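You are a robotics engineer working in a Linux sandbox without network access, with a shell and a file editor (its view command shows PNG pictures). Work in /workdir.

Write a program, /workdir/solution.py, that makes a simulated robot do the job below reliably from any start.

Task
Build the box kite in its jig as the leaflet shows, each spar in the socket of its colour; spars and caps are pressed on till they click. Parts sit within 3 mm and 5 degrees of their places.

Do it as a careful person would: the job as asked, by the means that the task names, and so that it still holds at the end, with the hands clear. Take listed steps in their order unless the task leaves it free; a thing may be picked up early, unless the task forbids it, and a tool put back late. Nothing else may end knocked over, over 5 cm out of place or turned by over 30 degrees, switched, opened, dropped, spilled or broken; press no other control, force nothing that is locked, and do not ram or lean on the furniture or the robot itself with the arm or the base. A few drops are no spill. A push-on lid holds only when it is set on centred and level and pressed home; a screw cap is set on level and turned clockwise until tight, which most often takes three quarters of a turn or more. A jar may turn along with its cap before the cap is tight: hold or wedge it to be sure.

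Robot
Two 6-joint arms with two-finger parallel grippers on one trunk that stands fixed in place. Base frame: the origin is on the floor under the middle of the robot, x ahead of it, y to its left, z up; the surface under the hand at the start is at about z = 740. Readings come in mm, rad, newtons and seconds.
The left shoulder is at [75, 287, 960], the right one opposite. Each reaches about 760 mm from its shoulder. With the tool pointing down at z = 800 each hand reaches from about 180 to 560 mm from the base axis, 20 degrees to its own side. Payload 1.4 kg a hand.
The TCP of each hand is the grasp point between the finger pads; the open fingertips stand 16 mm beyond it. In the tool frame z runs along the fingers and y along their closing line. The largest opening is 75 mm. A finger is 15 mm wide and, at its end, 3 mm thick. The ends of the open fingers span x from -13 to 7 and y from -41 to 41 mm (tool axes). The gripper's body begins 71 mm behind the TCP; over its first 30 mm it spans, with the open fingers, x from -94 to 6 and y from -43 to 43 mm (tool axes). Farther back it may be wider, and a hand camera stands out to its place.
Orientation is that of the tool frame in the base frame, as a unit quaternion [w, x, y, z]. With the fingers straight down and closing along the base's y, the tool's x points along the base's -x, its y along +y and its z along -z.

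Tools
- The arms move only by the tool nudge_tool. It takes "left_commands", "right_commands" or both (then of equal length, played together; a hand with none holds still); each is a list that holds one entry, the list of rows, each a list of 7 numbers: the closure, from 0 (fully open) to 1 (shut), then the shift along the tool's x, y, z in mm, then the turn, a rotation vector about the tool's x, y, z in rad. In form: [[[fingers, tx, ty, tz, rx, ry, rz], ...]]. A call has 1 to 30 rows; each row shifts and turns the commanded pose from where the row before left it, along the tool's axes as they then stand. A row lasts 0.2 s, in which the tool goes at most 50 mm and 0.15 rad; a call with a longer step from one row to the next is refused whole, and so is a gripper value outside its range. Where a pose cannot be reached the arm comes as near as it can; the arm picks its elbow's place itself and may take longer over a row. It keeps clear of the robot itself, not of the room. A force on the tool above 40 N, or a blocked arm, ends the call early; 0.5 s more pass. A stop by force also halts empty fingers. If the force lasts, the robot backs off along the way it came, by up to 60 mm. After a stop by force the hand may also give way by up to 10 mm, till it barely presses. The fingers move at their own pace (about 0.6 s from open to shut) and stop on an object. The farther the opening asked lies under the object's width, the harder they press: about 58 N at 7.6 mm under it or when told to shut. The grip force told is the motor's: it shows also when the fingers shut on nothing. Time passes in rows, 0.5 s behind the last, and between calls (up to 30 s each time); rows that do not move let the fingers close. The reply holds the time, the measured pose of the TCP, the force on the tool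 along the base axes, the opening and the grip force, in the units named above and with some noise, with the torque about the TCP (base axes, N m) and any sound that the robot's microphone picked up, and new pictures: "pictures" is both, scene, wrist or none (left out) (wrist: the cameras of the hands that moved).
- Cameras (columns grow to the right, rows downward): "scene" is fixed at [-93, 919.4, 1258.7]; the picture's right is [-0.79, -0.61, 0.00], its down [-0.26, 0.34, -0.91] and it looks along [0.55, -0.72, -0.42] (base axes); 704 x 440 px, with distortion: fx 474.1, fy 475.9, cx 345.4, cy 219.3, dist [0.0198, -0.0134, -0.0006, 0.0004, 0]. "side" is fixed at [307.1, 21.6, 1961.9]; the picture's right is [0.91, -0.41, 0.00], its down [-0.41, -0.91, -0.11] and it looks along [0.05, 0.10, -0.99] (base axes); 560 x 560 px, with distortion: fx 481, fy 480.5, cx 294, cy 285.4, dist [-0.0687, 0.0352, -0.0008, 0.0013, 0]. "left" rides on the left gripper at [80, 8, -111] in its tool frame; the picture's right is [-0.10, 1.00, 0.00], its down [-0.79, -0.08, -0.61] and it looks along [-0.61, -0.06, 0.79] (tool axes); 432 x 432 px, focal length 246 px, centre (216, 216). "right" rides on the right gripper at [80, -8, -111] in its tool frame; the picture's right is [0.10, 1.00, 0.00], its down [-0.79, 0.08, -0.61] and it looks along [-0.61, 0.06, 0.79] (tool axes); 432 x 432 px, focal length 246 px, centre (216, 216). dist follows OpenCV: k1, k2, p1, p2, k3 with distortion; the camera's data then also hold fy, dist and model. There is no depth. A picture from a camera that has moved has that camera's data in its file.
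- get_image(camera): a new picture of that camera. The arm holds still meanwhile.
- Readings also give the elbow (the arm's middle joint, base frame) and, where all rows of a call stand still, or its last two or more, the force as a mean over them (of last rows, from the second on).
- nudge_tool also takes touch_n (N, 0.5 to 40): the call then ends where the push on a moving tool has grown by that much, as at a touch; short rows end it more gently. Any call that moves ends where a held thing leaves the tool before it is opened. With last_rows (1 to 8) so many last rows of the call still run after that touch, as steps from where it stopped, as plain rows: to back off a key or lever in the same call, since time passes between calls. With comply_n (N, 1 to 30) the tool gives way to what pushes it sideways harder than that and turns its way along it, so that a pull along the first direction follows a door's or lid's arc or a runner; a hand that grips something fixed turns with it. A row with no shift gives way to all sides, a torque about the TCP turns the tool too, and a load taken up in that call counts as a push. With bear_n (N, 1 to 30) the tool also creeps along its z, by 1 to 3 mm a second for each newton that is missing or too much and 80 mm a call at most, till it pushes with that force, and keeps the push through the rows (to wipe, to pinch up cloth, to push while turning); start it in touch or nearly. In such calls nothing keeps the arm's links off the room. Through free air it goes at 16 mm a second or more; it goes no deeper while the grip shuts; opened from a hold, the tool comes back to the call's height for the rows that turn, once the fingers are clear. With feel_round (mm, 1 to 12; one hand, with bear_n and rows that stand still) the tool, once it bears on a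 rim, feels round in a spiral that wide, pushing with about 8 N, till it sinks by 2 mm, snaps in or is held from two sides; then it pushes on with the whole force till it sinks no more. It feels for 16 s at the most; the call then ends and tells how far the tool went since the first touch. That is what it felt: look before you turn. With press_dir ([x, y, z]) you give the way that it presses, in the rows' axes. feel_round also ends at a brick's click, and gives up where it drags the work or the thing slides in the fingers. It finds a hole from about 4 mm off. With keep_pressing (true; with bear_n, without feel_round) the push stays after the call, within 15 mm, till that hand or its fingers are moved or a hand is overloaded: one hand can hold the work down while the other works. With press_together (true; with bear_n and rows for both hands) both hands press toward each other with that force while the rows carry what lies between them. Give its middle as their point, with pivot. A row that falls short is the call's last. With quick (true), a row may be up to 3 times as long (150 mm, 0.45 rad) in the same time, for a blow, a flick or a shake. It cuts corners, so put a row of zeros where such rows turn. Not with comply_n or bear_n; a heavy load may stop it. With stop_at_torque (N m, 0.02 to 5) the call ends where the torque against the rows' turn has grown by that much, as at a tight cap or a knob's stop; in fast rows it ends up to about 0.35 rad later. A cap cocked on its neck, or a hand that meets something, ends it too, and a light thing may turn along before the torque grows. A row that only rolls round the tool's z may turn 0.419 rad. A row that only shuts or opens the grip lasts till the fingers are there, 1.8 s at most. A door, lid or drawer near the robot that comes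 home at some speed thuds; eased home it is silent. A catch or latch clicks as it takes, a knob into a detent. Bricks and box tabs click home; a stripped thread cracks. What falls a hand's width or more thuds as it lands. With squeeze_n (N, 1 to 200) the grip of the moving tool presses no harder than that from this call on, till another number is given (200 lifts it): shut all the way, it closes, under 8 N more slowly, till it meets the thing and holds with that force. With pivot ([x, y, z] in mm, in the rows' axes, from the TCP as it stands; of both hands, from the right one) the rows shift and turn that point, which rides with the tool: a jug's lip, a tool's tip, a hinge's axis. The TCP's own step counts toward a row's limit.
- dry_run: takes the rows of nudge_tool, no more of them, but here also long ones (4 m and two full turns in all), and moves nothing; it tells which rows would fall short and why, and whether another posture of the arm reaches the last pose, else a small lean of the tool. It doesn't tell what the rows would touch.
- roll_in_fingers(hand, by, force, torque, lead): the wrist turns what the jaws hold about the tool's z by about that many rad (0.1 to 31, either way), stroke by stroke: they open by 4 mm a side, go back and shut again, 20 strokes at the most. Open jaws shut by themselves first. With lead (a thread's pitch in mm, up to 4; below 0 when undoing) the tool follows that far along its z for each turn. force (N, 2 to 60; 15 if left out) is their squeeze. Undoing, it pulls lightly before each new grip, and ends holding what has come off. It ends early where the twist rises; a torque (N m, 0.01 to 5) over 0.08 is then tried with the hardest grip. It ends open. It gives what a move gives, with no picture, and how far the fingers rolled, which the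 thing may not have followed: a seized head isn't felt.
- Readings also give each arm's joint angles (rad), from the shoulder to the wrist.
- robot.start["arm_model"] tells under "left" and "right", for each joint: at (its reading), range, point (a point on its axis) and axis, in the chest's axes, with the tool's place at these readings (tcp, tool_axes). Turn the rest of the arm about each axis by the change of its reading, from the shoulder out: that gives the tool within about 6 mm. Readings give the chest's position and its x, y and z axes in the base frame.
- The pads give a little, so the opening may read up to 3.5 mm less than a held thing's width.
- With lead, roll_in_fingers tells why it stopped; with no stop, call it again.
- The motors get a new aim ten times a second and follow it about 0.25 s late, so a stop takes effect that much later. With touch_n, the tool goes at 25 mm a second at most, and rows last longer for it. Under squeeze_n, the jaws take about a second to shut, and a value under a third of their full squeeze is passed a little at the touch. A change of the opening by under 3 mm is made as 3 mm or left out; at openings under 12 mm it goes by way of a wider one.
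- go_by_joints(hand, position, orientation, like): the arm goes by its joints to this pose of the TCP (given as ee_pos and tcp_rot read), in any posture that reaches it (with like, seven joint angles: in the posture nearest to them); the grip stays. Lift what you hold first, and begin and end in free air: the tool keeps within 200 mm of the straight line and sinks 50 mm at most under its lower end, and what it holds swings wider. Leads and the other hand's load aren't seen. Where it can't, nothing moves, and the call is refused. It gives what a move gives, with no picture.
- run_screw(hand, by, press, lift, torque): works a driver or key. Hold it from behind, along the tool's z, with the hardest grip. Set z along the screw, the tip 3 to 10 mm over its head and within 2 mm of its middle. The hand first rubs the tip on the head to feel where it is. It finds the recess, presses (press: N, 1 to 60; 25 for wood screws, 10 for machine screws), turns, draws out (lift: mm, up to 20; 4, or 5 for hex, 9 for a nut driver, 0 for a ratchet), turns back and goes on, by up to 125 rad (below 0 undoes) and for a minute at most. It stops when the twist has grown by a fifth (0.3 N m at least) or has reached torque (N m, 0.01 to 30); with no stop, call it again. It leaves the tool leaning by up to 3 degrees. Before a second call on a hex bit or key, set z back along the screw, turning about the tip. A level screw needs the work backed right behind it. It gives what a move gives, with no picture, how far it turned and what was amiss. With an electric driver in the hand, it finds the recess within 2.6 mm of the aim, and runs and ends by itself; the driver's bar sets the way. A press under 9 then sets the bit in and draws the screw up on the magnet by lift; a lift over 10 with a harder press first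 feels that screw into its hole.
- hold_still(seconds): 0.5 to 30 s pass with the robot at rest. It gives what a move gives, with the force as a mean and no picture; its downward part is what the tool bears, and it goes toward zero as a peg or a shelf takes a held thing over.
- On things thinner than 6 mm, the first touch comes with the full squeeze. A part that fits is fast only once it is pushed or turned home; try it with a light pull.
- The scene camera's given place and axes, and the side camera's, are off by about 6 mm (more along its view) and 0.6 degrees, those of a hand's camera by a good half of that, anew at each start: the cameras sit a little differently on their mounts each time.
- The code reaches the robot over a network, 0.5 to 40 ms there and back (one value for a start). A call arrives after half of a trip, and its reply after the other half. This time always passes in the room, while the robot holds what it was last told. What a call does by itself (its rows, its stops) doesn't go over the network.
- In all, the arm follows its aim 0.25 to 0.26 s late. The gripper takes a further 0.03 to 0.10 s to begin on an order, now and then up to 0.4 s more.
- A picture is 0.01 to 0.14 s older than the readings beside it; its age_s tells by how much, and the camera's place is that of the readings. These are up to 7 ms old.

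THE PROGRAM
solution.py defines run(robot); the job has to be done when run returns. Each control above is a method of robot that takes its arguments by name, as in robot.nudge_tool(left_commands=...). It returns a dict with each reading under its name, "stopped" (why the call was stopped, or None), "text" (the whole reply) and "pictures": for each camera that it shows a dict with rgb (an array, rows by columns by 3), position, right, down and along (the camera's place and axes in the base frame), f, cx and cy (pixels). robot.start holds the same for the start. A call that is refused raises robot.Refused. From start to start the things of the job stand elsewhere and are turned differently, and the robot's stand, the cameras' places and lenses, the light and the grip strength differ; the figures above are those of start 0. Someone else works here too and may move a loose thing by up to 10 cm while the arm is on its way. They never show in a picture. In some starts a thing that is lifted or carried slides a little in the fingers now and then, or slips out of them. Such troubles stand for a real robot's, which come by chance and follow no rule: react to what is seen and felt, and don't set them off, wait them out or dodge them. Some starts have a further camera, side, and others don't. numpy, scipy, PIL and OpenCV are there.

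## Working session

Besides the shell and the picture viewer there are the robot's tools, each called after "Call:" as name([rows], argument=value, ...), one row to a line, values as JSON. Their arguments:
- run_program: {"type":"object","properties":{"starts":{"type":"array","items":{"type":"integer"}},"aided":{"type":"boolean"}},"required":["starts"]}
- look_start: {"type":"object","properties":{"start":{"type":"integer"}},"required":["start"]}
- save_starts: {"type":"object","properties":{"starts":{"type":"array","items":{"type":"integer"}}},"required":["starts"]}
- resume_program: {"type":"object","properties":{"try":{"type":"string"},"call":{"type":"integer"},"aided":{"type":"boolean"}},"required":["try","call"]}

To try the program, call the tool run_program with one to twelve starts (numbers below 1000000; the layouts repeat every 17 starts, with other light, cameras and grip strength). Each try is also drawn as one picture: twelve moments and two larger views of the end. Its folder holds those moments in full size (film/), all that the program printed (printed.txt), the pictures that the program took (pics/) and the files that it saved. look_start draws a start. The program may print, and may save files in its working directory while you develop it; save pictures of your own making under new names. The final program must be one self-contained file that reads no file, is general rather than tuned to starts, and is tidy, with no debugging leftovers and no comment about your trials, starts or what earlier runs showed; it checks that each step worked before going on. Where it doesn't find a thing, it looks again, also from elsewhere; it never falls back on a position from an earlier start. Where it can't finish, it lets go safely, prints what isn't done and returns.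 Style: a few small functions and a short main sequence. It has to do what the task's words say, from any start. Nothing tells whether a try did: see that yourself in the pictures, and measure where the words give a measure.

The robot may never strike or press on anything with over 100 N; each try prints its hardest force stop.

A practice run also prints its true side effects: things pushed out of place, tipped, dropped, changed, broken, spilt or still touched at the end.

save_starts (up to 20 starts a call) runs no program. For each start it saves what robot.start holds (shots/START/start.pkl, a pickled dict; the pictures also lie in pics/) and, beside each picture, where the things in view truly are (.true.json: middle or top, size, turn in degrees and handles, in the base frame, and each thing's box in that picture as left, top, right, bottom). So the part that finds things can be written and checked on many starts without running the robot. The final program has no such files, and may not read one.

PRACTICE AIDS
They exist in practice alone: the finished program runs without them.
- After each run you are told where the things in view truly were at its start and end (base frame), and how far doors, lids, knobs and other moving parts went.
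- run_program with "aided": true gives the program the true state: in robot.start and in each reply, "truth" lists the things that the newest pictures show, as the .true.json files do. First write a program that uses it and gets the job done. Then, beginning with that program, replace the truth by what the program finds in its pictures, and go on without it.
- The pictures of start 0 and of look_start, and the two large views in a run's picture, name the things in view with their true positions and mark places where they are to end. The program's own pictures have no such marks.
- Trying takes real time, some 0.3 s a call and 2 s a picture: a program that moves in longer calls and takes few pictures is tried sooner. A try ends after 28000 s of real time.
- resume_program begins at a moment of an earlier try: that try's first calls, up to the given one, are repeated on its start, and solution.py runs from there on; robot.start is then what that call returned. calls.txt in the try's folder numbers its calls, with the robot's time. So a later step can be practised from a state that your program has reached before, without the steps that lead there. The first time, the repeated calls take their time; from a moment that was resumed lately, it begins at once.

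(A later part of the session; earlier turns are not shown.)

View /workdir/pics/s0_scene.png

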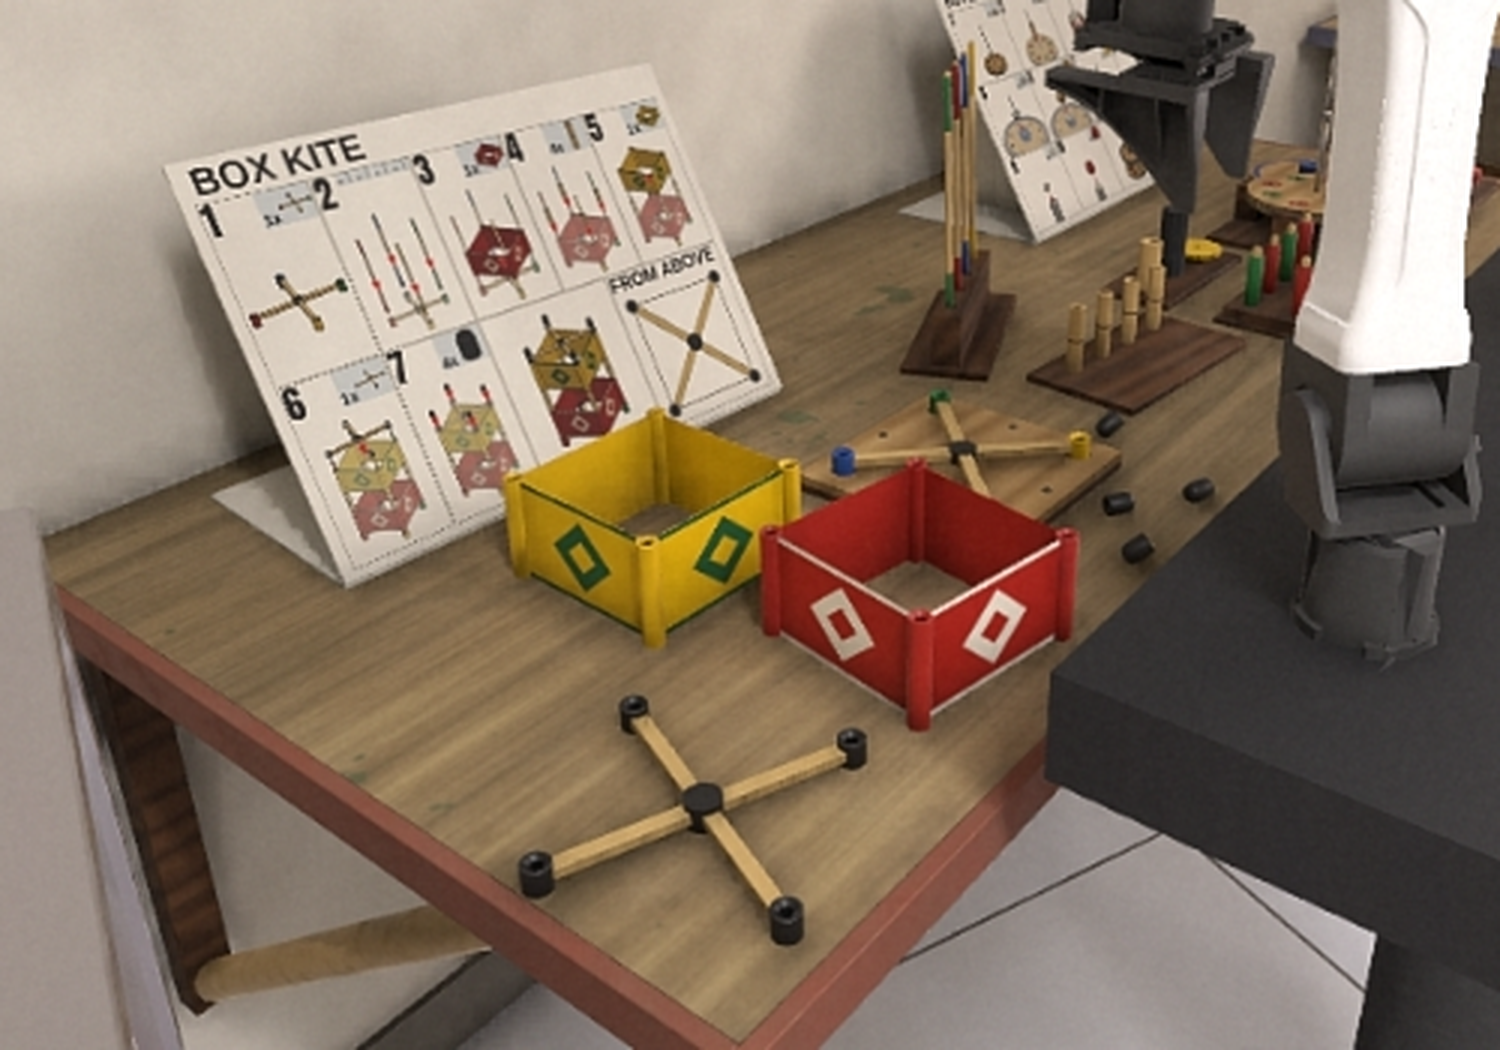

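View /workdir/pics/s0_leaf.png

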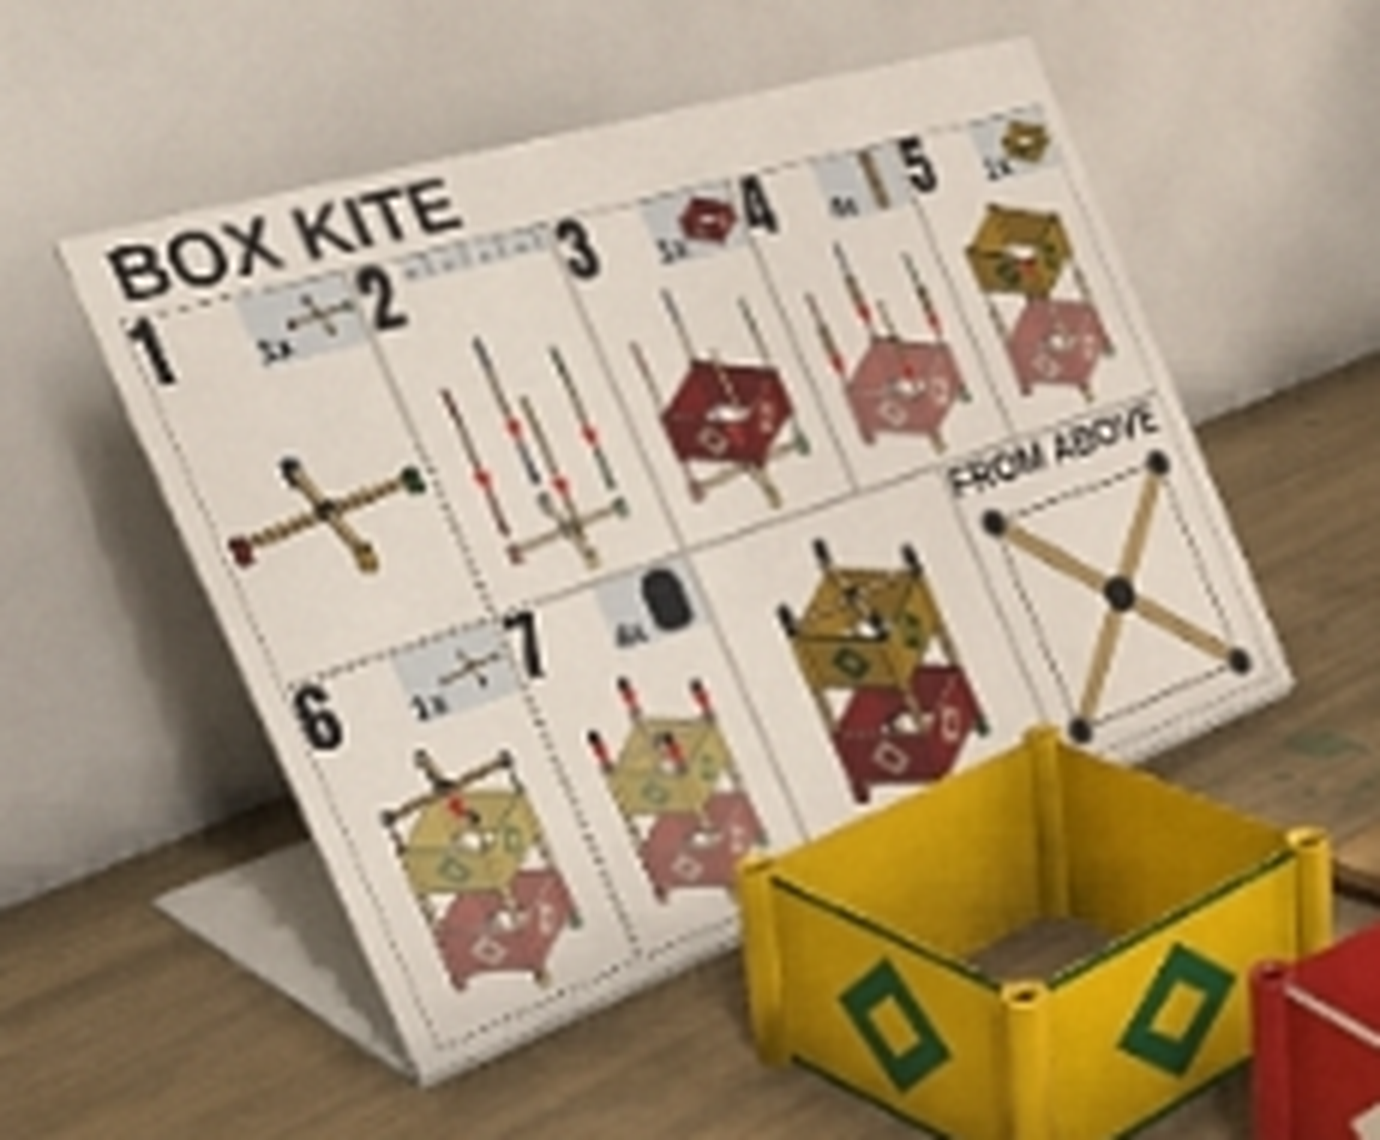

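```bash
cd /workdir && cat > /tmp/sum.py <<'E'
import pickle, json, numpy as np
from PIL import Image
for s in range(17):
    d=pickle.load(open(f'shots/{s}/start.pkl','rb'))
    t=json.load(open(f'shots/{s}/pics/000_scene.true.json'))['things']
    print('==',s,list(d['pictures']), 'L',d['left_ee_pos'],'R',d['right_ee_pos'],'chest',d['chest position'], 'scene',d['pictures']['scene']['position'], d['pictures']['scene']['rgb'].shape, d['pictures']['scene']['f'], 'side',d['pictures'].get('side',{}).get('position'), 'fL',d['pictures']['left']['f'], d['pictures']['right']['f'])
    print('   ','; '.join(f"{x['name'].replace('long spar','S').replace('spacer tube','T').replace('end cap','C').replace('sail cell','cell')} {[int(v) for v in x['centre']]} {int(x['yaw'])}/{x['tilt']}" for x in sorted(t,key=lambda x:x['name'].split()[-1])))
E
python3 /tmp/sum.py
python3 -c "
from PIL import Image
W=Image.new('RGB',(704*3,440*3))
for i in range(9): W.paste(Image.open(f'shots/{i}/pics/000_scene.png'),(704*(i%3),440*(i//3)))
W.save('pics/all_scene_a.png')
W=Image.new('RGB',(704*3,440*3))
for i in range(8): W.paste(Image.open(f'shots/{i+9}/pics/000_scene.png'),(704*(i%3),440*(i//3)))
W.save('pics/all_scene_b.png')
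"
```

```text
== 0 ['scene', 'right', 'left', 'side'] L [252.2, 105.3, 1010.3] R [267.9, -455.8, 1007.4] chest [-0.0, -0.0, 959.9] scene [ -93.   919.4 1258.7] (440, 704, 3) 474.1 side [ 307.1   21.6 1961.9] fL 245.6 245.6
    C [261, 37, 748] 165/90; C [298, 88, 748] 56/87; C [366, -19, 749] 63/123; C [258, 141, 749] 45/123; red cell [329, 305, 777] -99/0; yellow cell [519, 346, 777] -92/0; head cross [321, 513, 748] 114/0; red rung [326, -448, 782] -90/0; red S [572, -100, 876] -66/2; yellow S [608, -181, 876] -66/2; green S [554, -60, 876] -66/2; blue S [590, -140, 876] -66/2; T [444, -102, 778] -95/0; T [441, -145, 778] -95/0; T [437, -189, 778] -95/0; T [434, -233, 778] -95/0
== 1 ['scene', 'right', 'left', 'side'] L [258.3, 466.6, 1007.4] R [265.7, -457.7, 1007.5] chest [0.1, -0.1, 960.2] scene [ 452.4 -929.9 1304. ] (440, 704, 3) 595.9 side [ -82.4   98.  2244.4] fL 245.6 245.6
    C [539, -261, 749] -68/123; C [348, 142, 749] 126/123; C [342, -174, 748] 121/87; C [397, 217, 749] 11/123; red cell [410, 446, 777] 174/0; yellow cell [630, 297, 777] 69/0; head cross [631, 514, 748] 41/0; red rung [426, -448, 782] -90/0; red S [683, -81, 876] -89/2; yellow S [685, -169, 876] -89/2; green S [682, -37, 876] -89/2; blue S [684, -125, 876] -89/2; T [475, -41, 778] -89/0; T [476, -85, 778] -89/0; T [477, -129, 778] -89/0; T [478, -173, 778] -89/0
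== 2 ['scene', 'right', 'left', 'side'] L [302.0, 140.0, 1010.8] R [299.3, -144.1, 1009.8] chest [0.1, 0.1, 960.0] scene [  32.5 1002.6 1098. ] (440, 704, 3) 595.9 side [  69.8  134.5 1822.1] fL 245.6 245.6
    parts board [340, -170, 752] -90/0; C [243, -112, 749] 57/123; C [273, 206, 748] 146/87; C [226, 25, 749] 97/123; C [469, -116, 748] 127/87; red cell [395, 265, 777] 9/0; yellow cell [585, 274, 777] -93/0; head cross [465, 463, 748] 69/0; red S [598, -83, 876] -113/2; yellow S [564, -164, 876] -113/2; green S [615, -42, 876] -113/2; blue S [581, -123, 876] -113/2; T [368, -104, 778] -90/0; T [368, -148, 778] -90/0; T [368, -192, 778] -90/0; T [368, -236, 778] -90/0
== 3 ['scene', 'right', 'left', 'side'] L [252.2, 102.9, 1010.9] R [293.5, -158.0, 1010.2] chest [-0.1, 0.1, 960.0] scene [ 120.8 -735.7 1150.7] (440, 704, 3) 476.6 side [ 283.4  160.2 1860.7] fL 245.6 245.6
    parts board [435, -159, 752] -103/0; C [304, 131, 748] 52/87; C [301, -290, 749] -61/123; C [218, -191, 749] 129/123; C [328, -250, 749] -81/123; red cell [328, 279, 777] -94/0; yellow cell [511, 267, 777] 178/0; head cross [407, 457, 748] -174/0; red S [608, -109, 876] -64/2; yellow S [647, -187, 876] -64/2; green S [588, -69, 876] -64/2; blue S [627, -148, 876] -64/2; T [477, -102, 778] -103/0; T [467, -144, 778] -103/0; T [457, -187, 778] -103/0; T [447, -230, 778] -103/0
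== 4 ['scene', 'right', 'left', 'side'] L [300.4, 141.6, 1011.1] R [261.2, -468.9, 1007.7] chest [-0.1, -0.0, 959.8] scene [  45.2  923.2 1228.7] (440, 704, 3) 536.8 side [ 218.3  256.2 1904. ] fL 245.6 245.6
    C [274, -180, 749] 147/123; C [658, -205, 749] 77/123; C [337, 12, 748] 158/87; C [761, -49, 749] 115/123; red cell [344, 283, 777] -85/0; yellow cell [557, 235, 777] -173/0; head cross [431, 486, 748] 101/0; green rung [376, -456, 782] -90/0; red S [549, -140, 876] -107/2; yellow S [522, -224, 876] -107/2; green S [562, -98, 876] -107/2; blue S [535, -182, 876] -107/2; T [398, -130, 778] -93/0; T [396, -174, 778] -93/0; T [394, -218, 778] -93/0; T [392, -262, 778] -93/0
== 5 ['scene', 'right', 'left', 'side'] L [267.1, 61.7, 1010.7] R [249.0, -482.8, 1008.6] chest [0.0, -0.1, 959.9] scene [ 263.9 -944.  1120.6] (440, 704, 3) 595.9 side [ 216.5 -251.8 1884.6] fL 245.6 245.6
    C [283, -129, 748] 121/87; C [339, 58, 749] 64/123; C [534, -249, 749] -92/123; C [288, 18, 748] -137/87; red cell [353, 270, 777] 91/0; yellow cell [537, 264, 777] -174/0; head cross [499, 457, 748] -179/0; red rung [376, -498, 782] -90/0; red S [642, -79, 876] -104/2; yellow S [620, -164, 876] -104/2; green S [652, -36, 876] -104/2; blue S [631, -121, 876] -104/2; T [433, -131, 778] -84/0; T [438, -175, 778] -84/0; T [443, -219, 778] -84/0; T [447, -263, 778] -84/0
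== 6 ['scene', 'right', 'left', 'side'] L [299.3, 146.8, 1011.1] R [259.6, -466.9, 1029.2] chest [-0.0, -0.2, 959.9] scene [ 322.4 1035.2 1190.5] (440, 704, 3) 502.9 side [ 246.7  225.8 1924.7] fL 245.6 245.6
    C [683, 168, 749] 26/123; C [531, -145, 748] 109/90; C [522, -235, 749] -95/123; C [333, 24, 749] -87/123; red cell [453, 324, 777] 90/0; yellow cell [635, 387, 777] 73/0; head cross [440, 505, 748] 96/0; red rung [426, -448, 782] -90/0; red S [644, -129, 876] -105/2; yellow S [621, -214, 876] -105/2; green S [655, -86, 876] -105/2; blue S [632, -171, 876] -105/2; T [468, -54, 778] -90/0; T [468, -98, 778] -90/0; T [468, -142, 778] -90/0; T [468, -186, 778] -90/0
== 7 ['scene', 'right', 'left', 'side'] L [290.6, 167.4, 1010.4] R [276.2, -441.9, 1007.6] chest [-0.1, 0.1, 959.9] scene [  50.8  942.  1146.8] (440, 704, 3) 553.1 side [ 309.    54.2 1930.4] fL 245.6 245.6
    C [340, 41, 749] 108/123; C [732, -13, 748] -148/87; C [391, 80, 749] 104/123; C [351, -247, 749] -73/123; red cell [417, 293, 777] -74/0; yellow cell [640, 375, 777] -33/0; head cross [406, 495, 748] -94/0; red rung [426, -448, 782] -90/0; red S [578, -120, 876] -82/2; yellow S [591, -207, 876] -82/2; green S [572, -76, 876] -82/2; blue S [585, -164, 876] -82/2; T [476, -40, 778] -91/0; T [475, -84, 778] -91/0; T [475, -128, 778] -91/0; T [474, -172, 778] -91/0
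== 8 ['scene', 'right', 'left', 'side'] L [265.5, 67.3, 1011.0] R [239.9, -490.0, 1008.3] chest [-0.1, 0.1, 960.0] scene [ -42.  1247.5 1304.5] (440, 704, 3) 595.9 side [  44.5   31.8 2244.6] fL 245.6 245.6
    C [344, -10, 749] -131/123; C [624, 76, 748] 176/87; C [300, -260, 748] -127/87; C [304, -80, 749] -145/123; red cell [373, 267, 777] -177/0; yellow cell [564, 273, 777] 175/0; head cross [440, 465, 748] 166/0; red rung [376, -498, 782] -90/0; red S [527, -182, 876] -92/2; yellow S [523, -270, 876] -92/2; green S [529, -138, 876] -92/2; blue S [525, -226, 876] -92/2; T [427, -122, 778] -90/0; T [427, -166, 778] -90/0; T [427, -210, 778] -90/0; T [426, -254, 778] -90/0
== 9 ['scene', 'right', 'left', 'side'] L [270.2, 37.6, 1011.4] R [224.9, -501.7, 1009.5] chest [0.1, 0.1, 960.0] scene [ 206.2  957.3 1203.2] (440, 704, 3) 543.8 side [ 158.9 -223.2 1913.6] fL 245.6 245.6
    C [577, -112, 749] 157/123; C [592, -368, 749] -154/123; C [406, -265, 748] -25/87; C [318, -343, 748] -161/87; red cell [318, 265, 777] -90/0; yellow cell [528, 235, 777] 99/0; head cross [499, 410, 748] -92/0; green rung [326, -506, 782] -90/0; red S [496, -233, 876] -97/2; yellow S [486, -320, 876] -97/2; green S [502, -189, 876] -97/2; blue S [491, -276, 876] -97/2; T [352, -128, 778] -95/0; T [348, -172, 778] -95/0; T [344, -215, 778] -95/0; T [340, -259, 778] -95/0
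== 10 ['scene', 'right', 'left', 'side'] L [252.8, 100.1, 1012.2] R [247.5, -483.7, 1009.2] chest [-0.1, 0.0, 960.0] scene [  45.3  867.8 1314.6] (440, 704, 3) 478.5 side [ 608.2   99.1 1952.5] fL 245.6 245.6
    C [404, -169, 756] 175/83; C [379, 1, 749] 89/123; C [722, -280, 749] 115/123; C [348, -191, 749] -105/123; red cell [435, 268, 777] -68/0; yellow cell [649, 253, 777] 108/0; head cross [457, 465, 748] -97/0; red rung [426, -498, 782] -90/0; red S [646, -110, 876] -72/2; yellow S [673, -194, 876] -72/2; green S [632, -68, 876] -72/2; blue S [660, -152, 876] -72/2; T [489, -136, 778] -95/0; T [485, -180, 778] -95/0; T [481, -224, 778] -95/0; T [477, -268, 778] -95/0
== 11 ['scene', 'right', 'left', 'side'] L [256.1, 98.1, 1010.0] R [259.7, -468.9, 1008.4] chest [-0.1, 0.1, 959.9] scene [ -22.1  906.7 1220.1] (440, 704, 3) 515.7 side [  -6.   -17.8 2230.7] fL 245.6 245.6
    C [460, -219, 756] 104/87; C [482, -351, 748] -175/88; C [323, 31, 748] 166/90; C [312, -92, 748] 160/87; red cell [398, 277, 777] -88/0; yellow cell [592, 271, 777] -179/0; head cross [421, 466, 748] 54/0; green rung [376, -456, 782] -90/0; red S [652, -142, 876] -95/2; yellow S [644, -229, 876] -95/2; green S [656, -98, 876] -95/2; blue S [648, -185, 876] -95/2; T [480, -136, 778] -75/0; T [492, -178, 778] -75/0; T [503, -221, 778] -75/0; T [514, -263, 778] -75/0
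== 12 ['scene', 'right', 'left', 'side'] L [285.4, 175.9, 1010.3] R [277.1, -444.7, 1007.1] chest [0.1, 0.1, 960.0] scene [ -57.8  940.  1222.2] (440, 704, 3) 595.9 side [ 259.7   -6.3 1959.7] fL 245.6 245.6
    C [275, 160, 749] -65/123; C [326, 200, 748] 171/90; C [316, 27, 748] -102/87; C [311, -109, 749] 128/123; red cell [363, 315, 777] -7/0; yellow cell [565, 315, 777] -89/0; head cross [526, 505, 748] -104/0; red rung [376, -448, 782] -90/0; red S [568, -75, 876] -82/2; yellow S [580, -162, 876] -82/2; green S [561, -31, 876] -82/2; blue S [574, -118, 876] -82/2; T [453, -50, 778] -98/0; T [446, -94, 778] -98/0; T [440, -138, 778] -98/0; T [433, -181, 778] -98/0
== 13 ['scene', 'right', 'left', 'side'] L [255.0, 99.0, 1010.7] R [292.8, -160.6, 1010.3] chest [0.0, 0.2, 960.0] scene [  65.2  963.3 1145.6] (440, 704, 3) 556.4 side [ 642.8  -26.2 2203.9] fL 245.6 245.6
    parts board [368, -183, 752] -88/0; C [324, -41, 749] 97/123; C [718, -133, 748] 170/87; C [600, -61, 749] -128/123; C [289, -275, 748] -6/90; red cell [360, 259, 777] -80/0; yellow cell [581, 262, 777] 104/0; head cross [438, 458, 748] -19/0; red S [518, -127, 876] -91/2; yellow S [516, -215, 876] -91/2; green S [519, -83, 876] -91/2; blue S [517, -171, 876] -91/2; T [394, -117, 778] -88/0; T [395, -161, 778] -88/0; T [397, -205, 778] -88/0; T [398, -249, 778] -88/0
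== 14 ['scene', 'right', 'left', 'side'] L [257.2, 88.9, 1010.9] R [263.6, -460.5, 1006.1] chest [0.1, 0.1, 960.1] scene [ -38.  1227.5 1463.8] (440, 704, 3) 595.9 side [ 254.2 -210.1 1905.2] fL 245.6 245.6
    C [683, 187, 749] -54/123; C [574, -26, 748] -87/87; C [458, -243, 749] -28/123; C [342, -131, 748] -169/90; red cell [420, 318, 777] 29/0; yellow cell [615, 320, 777] -99/0; head cross [482, 521, 748] -93/0; red rung [426, -448, 782] -90/0; red S [660, -98, 876] -94/2; yellow S [653, -186, 876] -94/2; green S [663, -54, 876] -94/2; blue S [656, -142, 876] -94/2; T [469, -39, 778] -89/0; T [469, -83, 778] -89/0; T [470, -127, 778] -89/0; T [470, -171, 778] -89/0
== 15 ['scene', 'right', 'left', 'side'] L [302.5, 141.2, 1010.9] R [302.6, -152.9, 1015.0] chest [-0.0, -0.1, 959.9] scene [ 376.1  960.4 1277. ] (440, 704, 3) 550.6 side [ 570.6  -84.2 1848.9] fL 245.6 245.6
    parts board [398, -182, 752] -86/0; C [285, -40, 748] 137/87; C [357, -8, 749] 112/123; C [329, 86, 749] 99/123; C [301, -196, 748] -128/87; red cell [386, 284, 777] -84/0; yellow cell [636, 52, 777] 87/0; head cross [602, 278, 748] 27/0; red S [543, -135, 876] -71/2; yellow S [571, -219, 876] -71/2; green S [529, -94, 876] -71/2; blue S [557, -177, 876] -71/2; T [421, -114, 778] -86/0; T [424, -158, 778] -86/0; T [427, -202, 778] -86/0; T [430, -246, 778] -86/0
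== 16 ['scene', 'right', 'left', 'side'] L [258.6, 90.3, 1010.6] R [257.9, -471.2, 1008.2] chest [-0.0, 0.1, 959.9] scene [-106.5  890.6 1192. ] (440, 704, 3) 587.0 side [  94.1 -127.9 1907.1] fL 245.6 245.6
    C [309, 176, 749] 56/123; C [307, -34, 749] 143/123; C [240, 26, 748] -124/87; C [297, -82, 748] -105/87; red cell [316, 356, 777] 96/0; yellow cell [510, 259, 777] -88/0; head cross [500, 462, 748] 109/0; green rung [326, -456, 782] -90/0; red S [609, -136, 876] -121/2; yellow S [563, -212, 876] -121/2; green S [632, -99, 876] -121/2; blue S [586, -174, 876] -121/2; T [414, -149, 778] -87/0; T [416, -193, 778] -87/0; T [418, -237, 778] -87/0; T [420, -281, 778] -87/0
```

View /workdir/pics/all_scene_a.png

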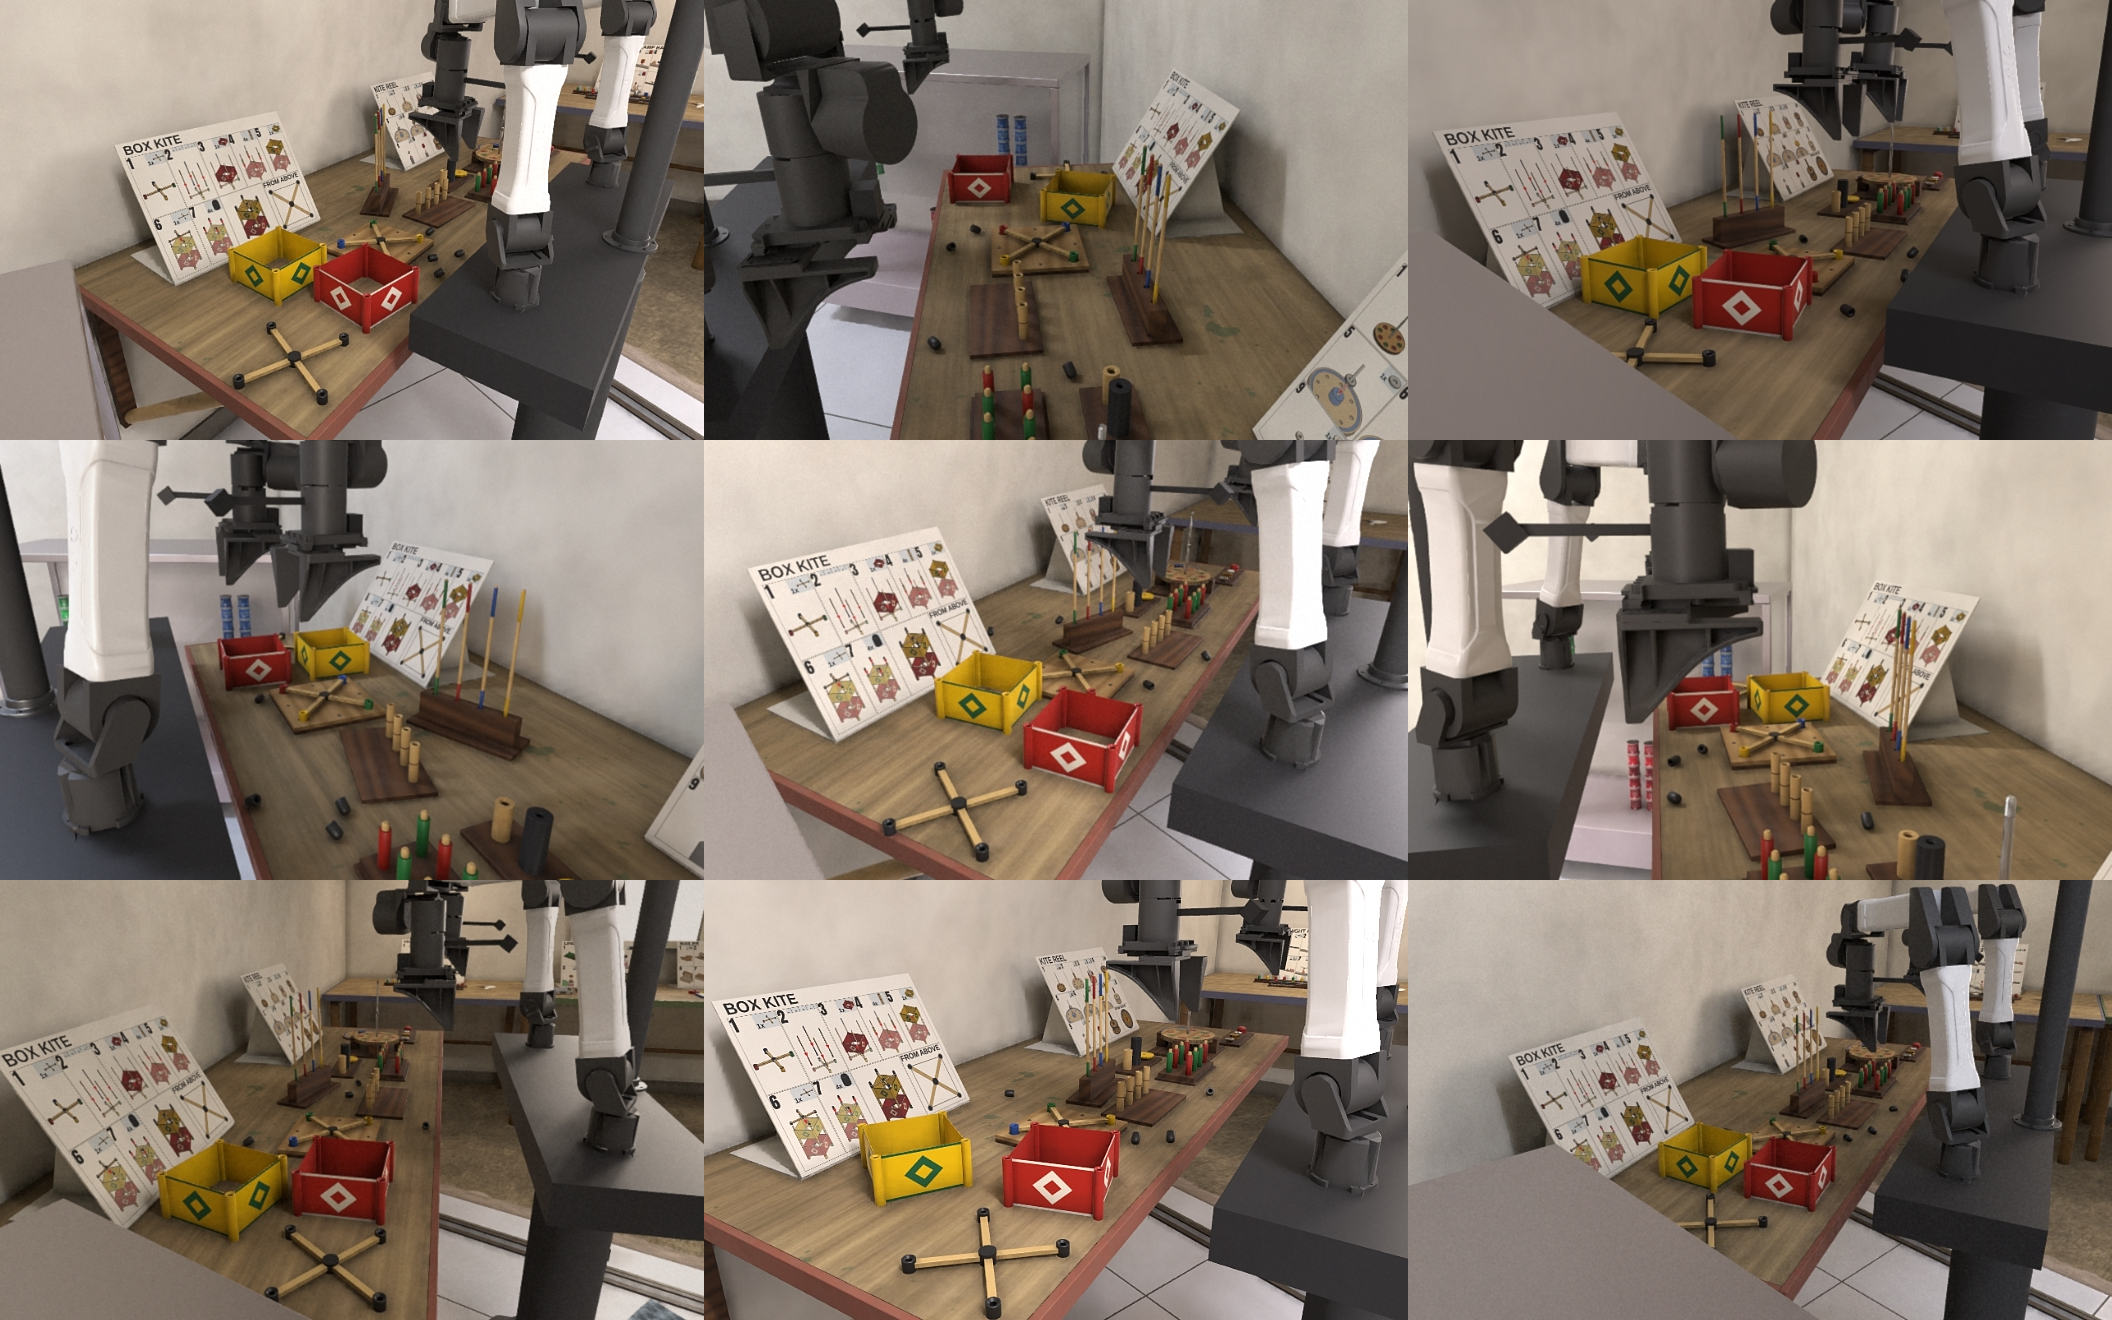

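Call:
look_start(start=3)

```text
t: 0.0
left_ee_pos: [252.2, 102.9, 1010.9]
left_tcp_rot: [0.0, 0.002, 1.0, -0.006]
left_wrist_force: [0.4, 0.8, 0.8]
left_wrist_torque: [0.0, 0.03, 0.03]
left_finger_gap: 75.0
left_finger_force: 0.0
left_joint angles: [0.691, 0.134, 0.0, 1.559, 1.44, 1.562, 0.688]
left_elbow: [103.0, 265.0, 1222.0]
right_ee_pos: [293.5, -158.0, 1010.2]
right_tcp_rot: [0.0, 0.0, 1.0, 0.004]
right_wrist_force: [-0.7, -0.7, -0.5]
right_wrist_torque: [0.02, 0.03, 0.0]
right_finger_gap: 75.0
right_finger_force: 0.0
right_joint angles: [0.468, 0.152, 0.0, 1.541, 1.443, 1.562, 0.468]
right_elbow: [113.9, -273.0, 1221.1]
chest position: [-0.1, 0.1, 960.0]
chest axes: [[1.0, 0.0, 0.0], [0.0, 1.0, 0.0], [0.0, 0.0, 1.0]]
pictures: runs/002_start3/pics/000_scene.png, runs/002_start3/pics/000_right.png, runs/002_start3/pics/000_left.png, runs/002_start3/pics/000_side.png
```

```bash
cd /workdir && python3 -c "
from PIL import Image
W=Image.new('RGB',(560*4,560*2))
for i in range(8): W.paste(Image.open(f'shots/{i+9}/pics/000_side.png'),(560*(i%4),560*(i//4)))
W.save('pics/all_side_b.png')
"
```

```text
(no output)
```

View /workdir/pics/all_side_b.png

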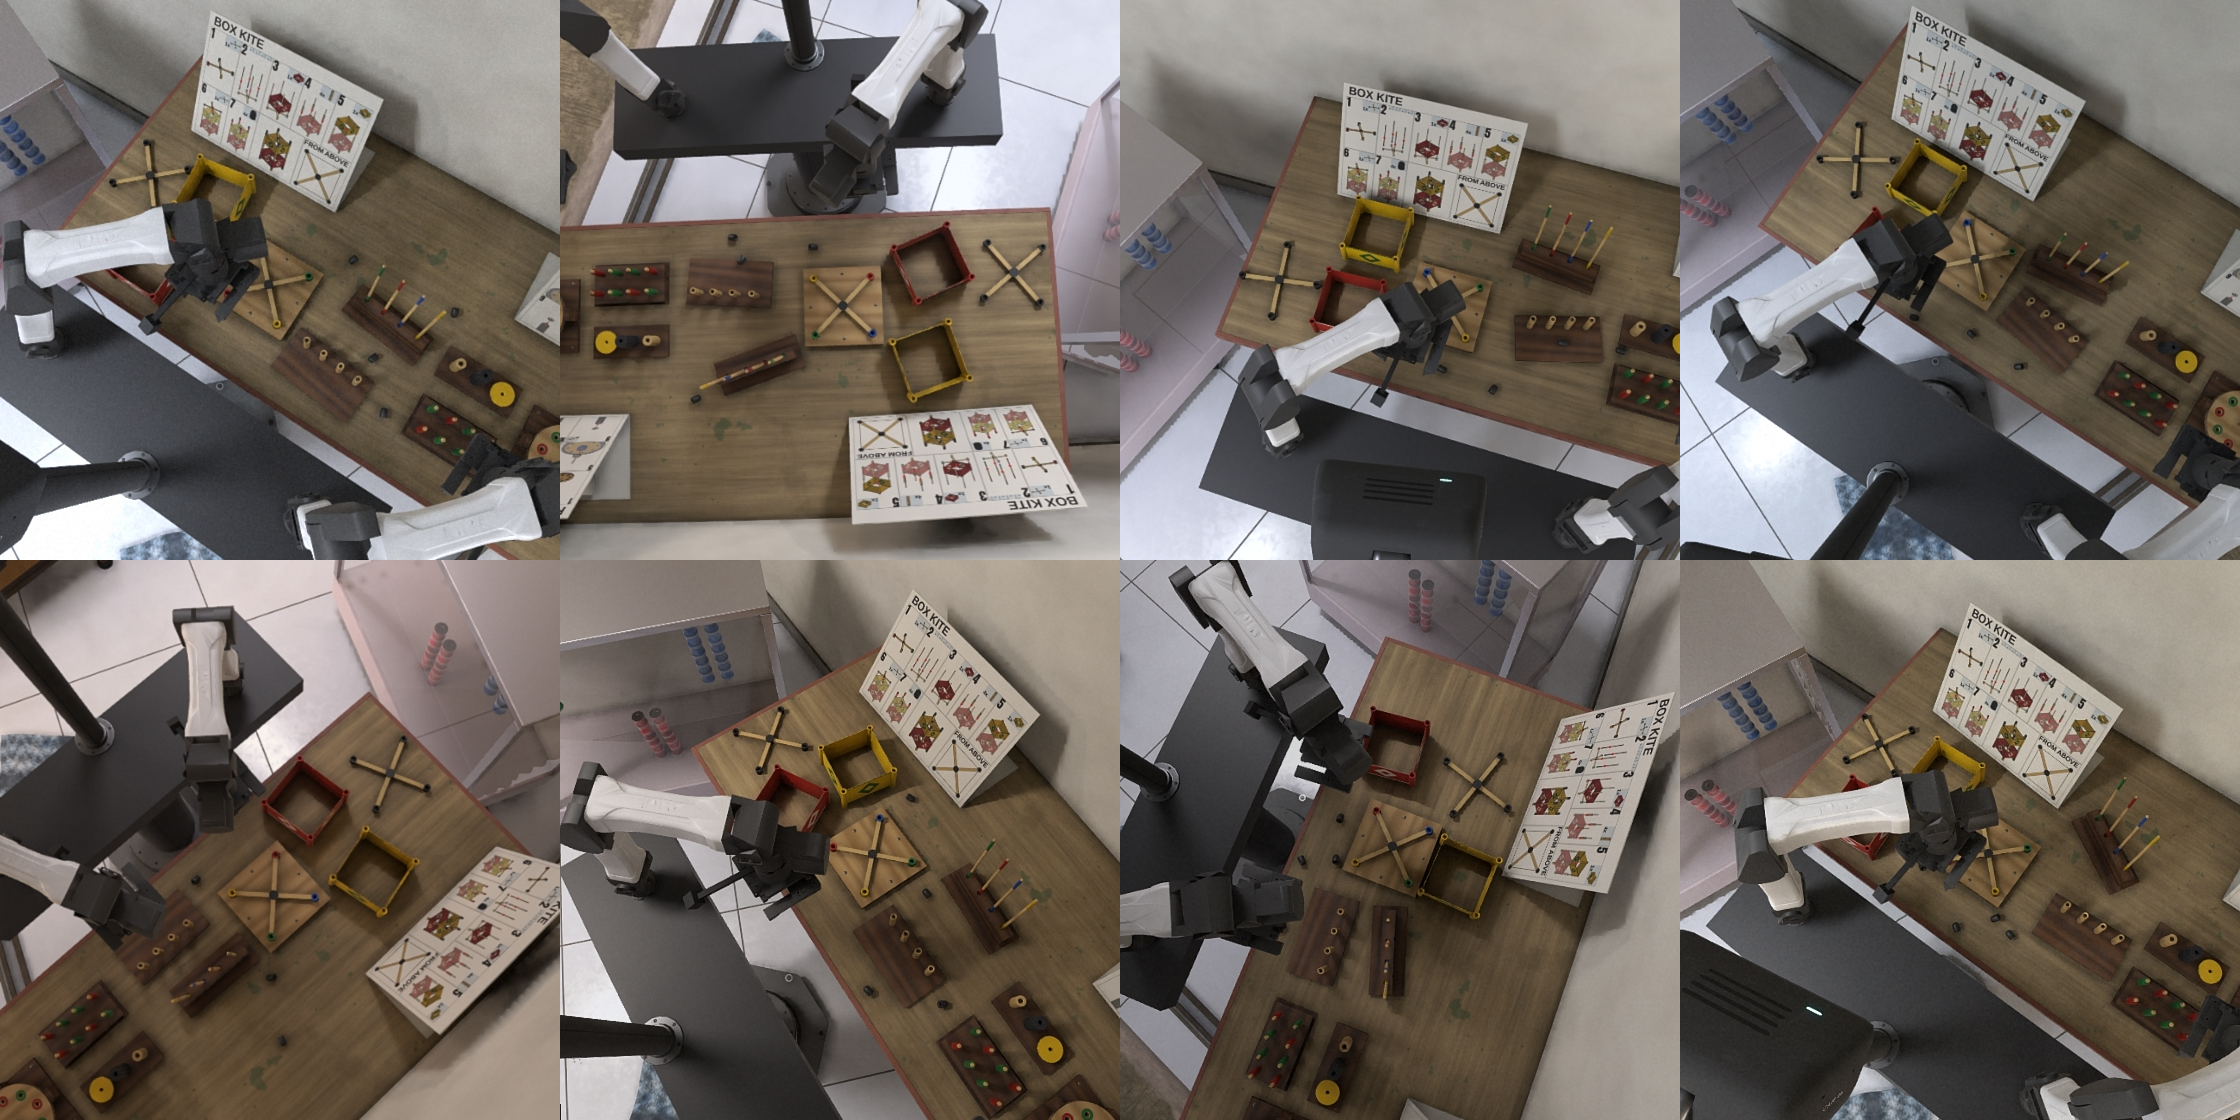

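View /workdir/runs/002_start3/pics/000_scene.png

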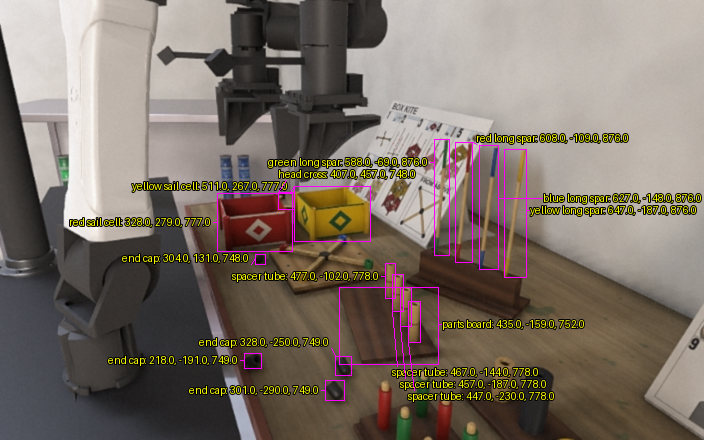

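```bash
cd /workdir && python3 -c "
from PIL import Image
W=Image.new('RGB',(864*2,864))
W.paste(Image.open('shots/3/pics/000_left.png').resize((864,864),Image.LANCZOS),(0,0))
W.paste(Image.open('shots/3/pics/000_right.png').resize((864,864),Image.LANCZOS),(864,0))
W.save('pics/w3.png')
Image.open('shots/5/pics/000_scene.png').crop((0,0,420,320)).resize((1260,960),Image.LANCZOS).save('pics/grip5.png')
"
```

```text
(no output)
```

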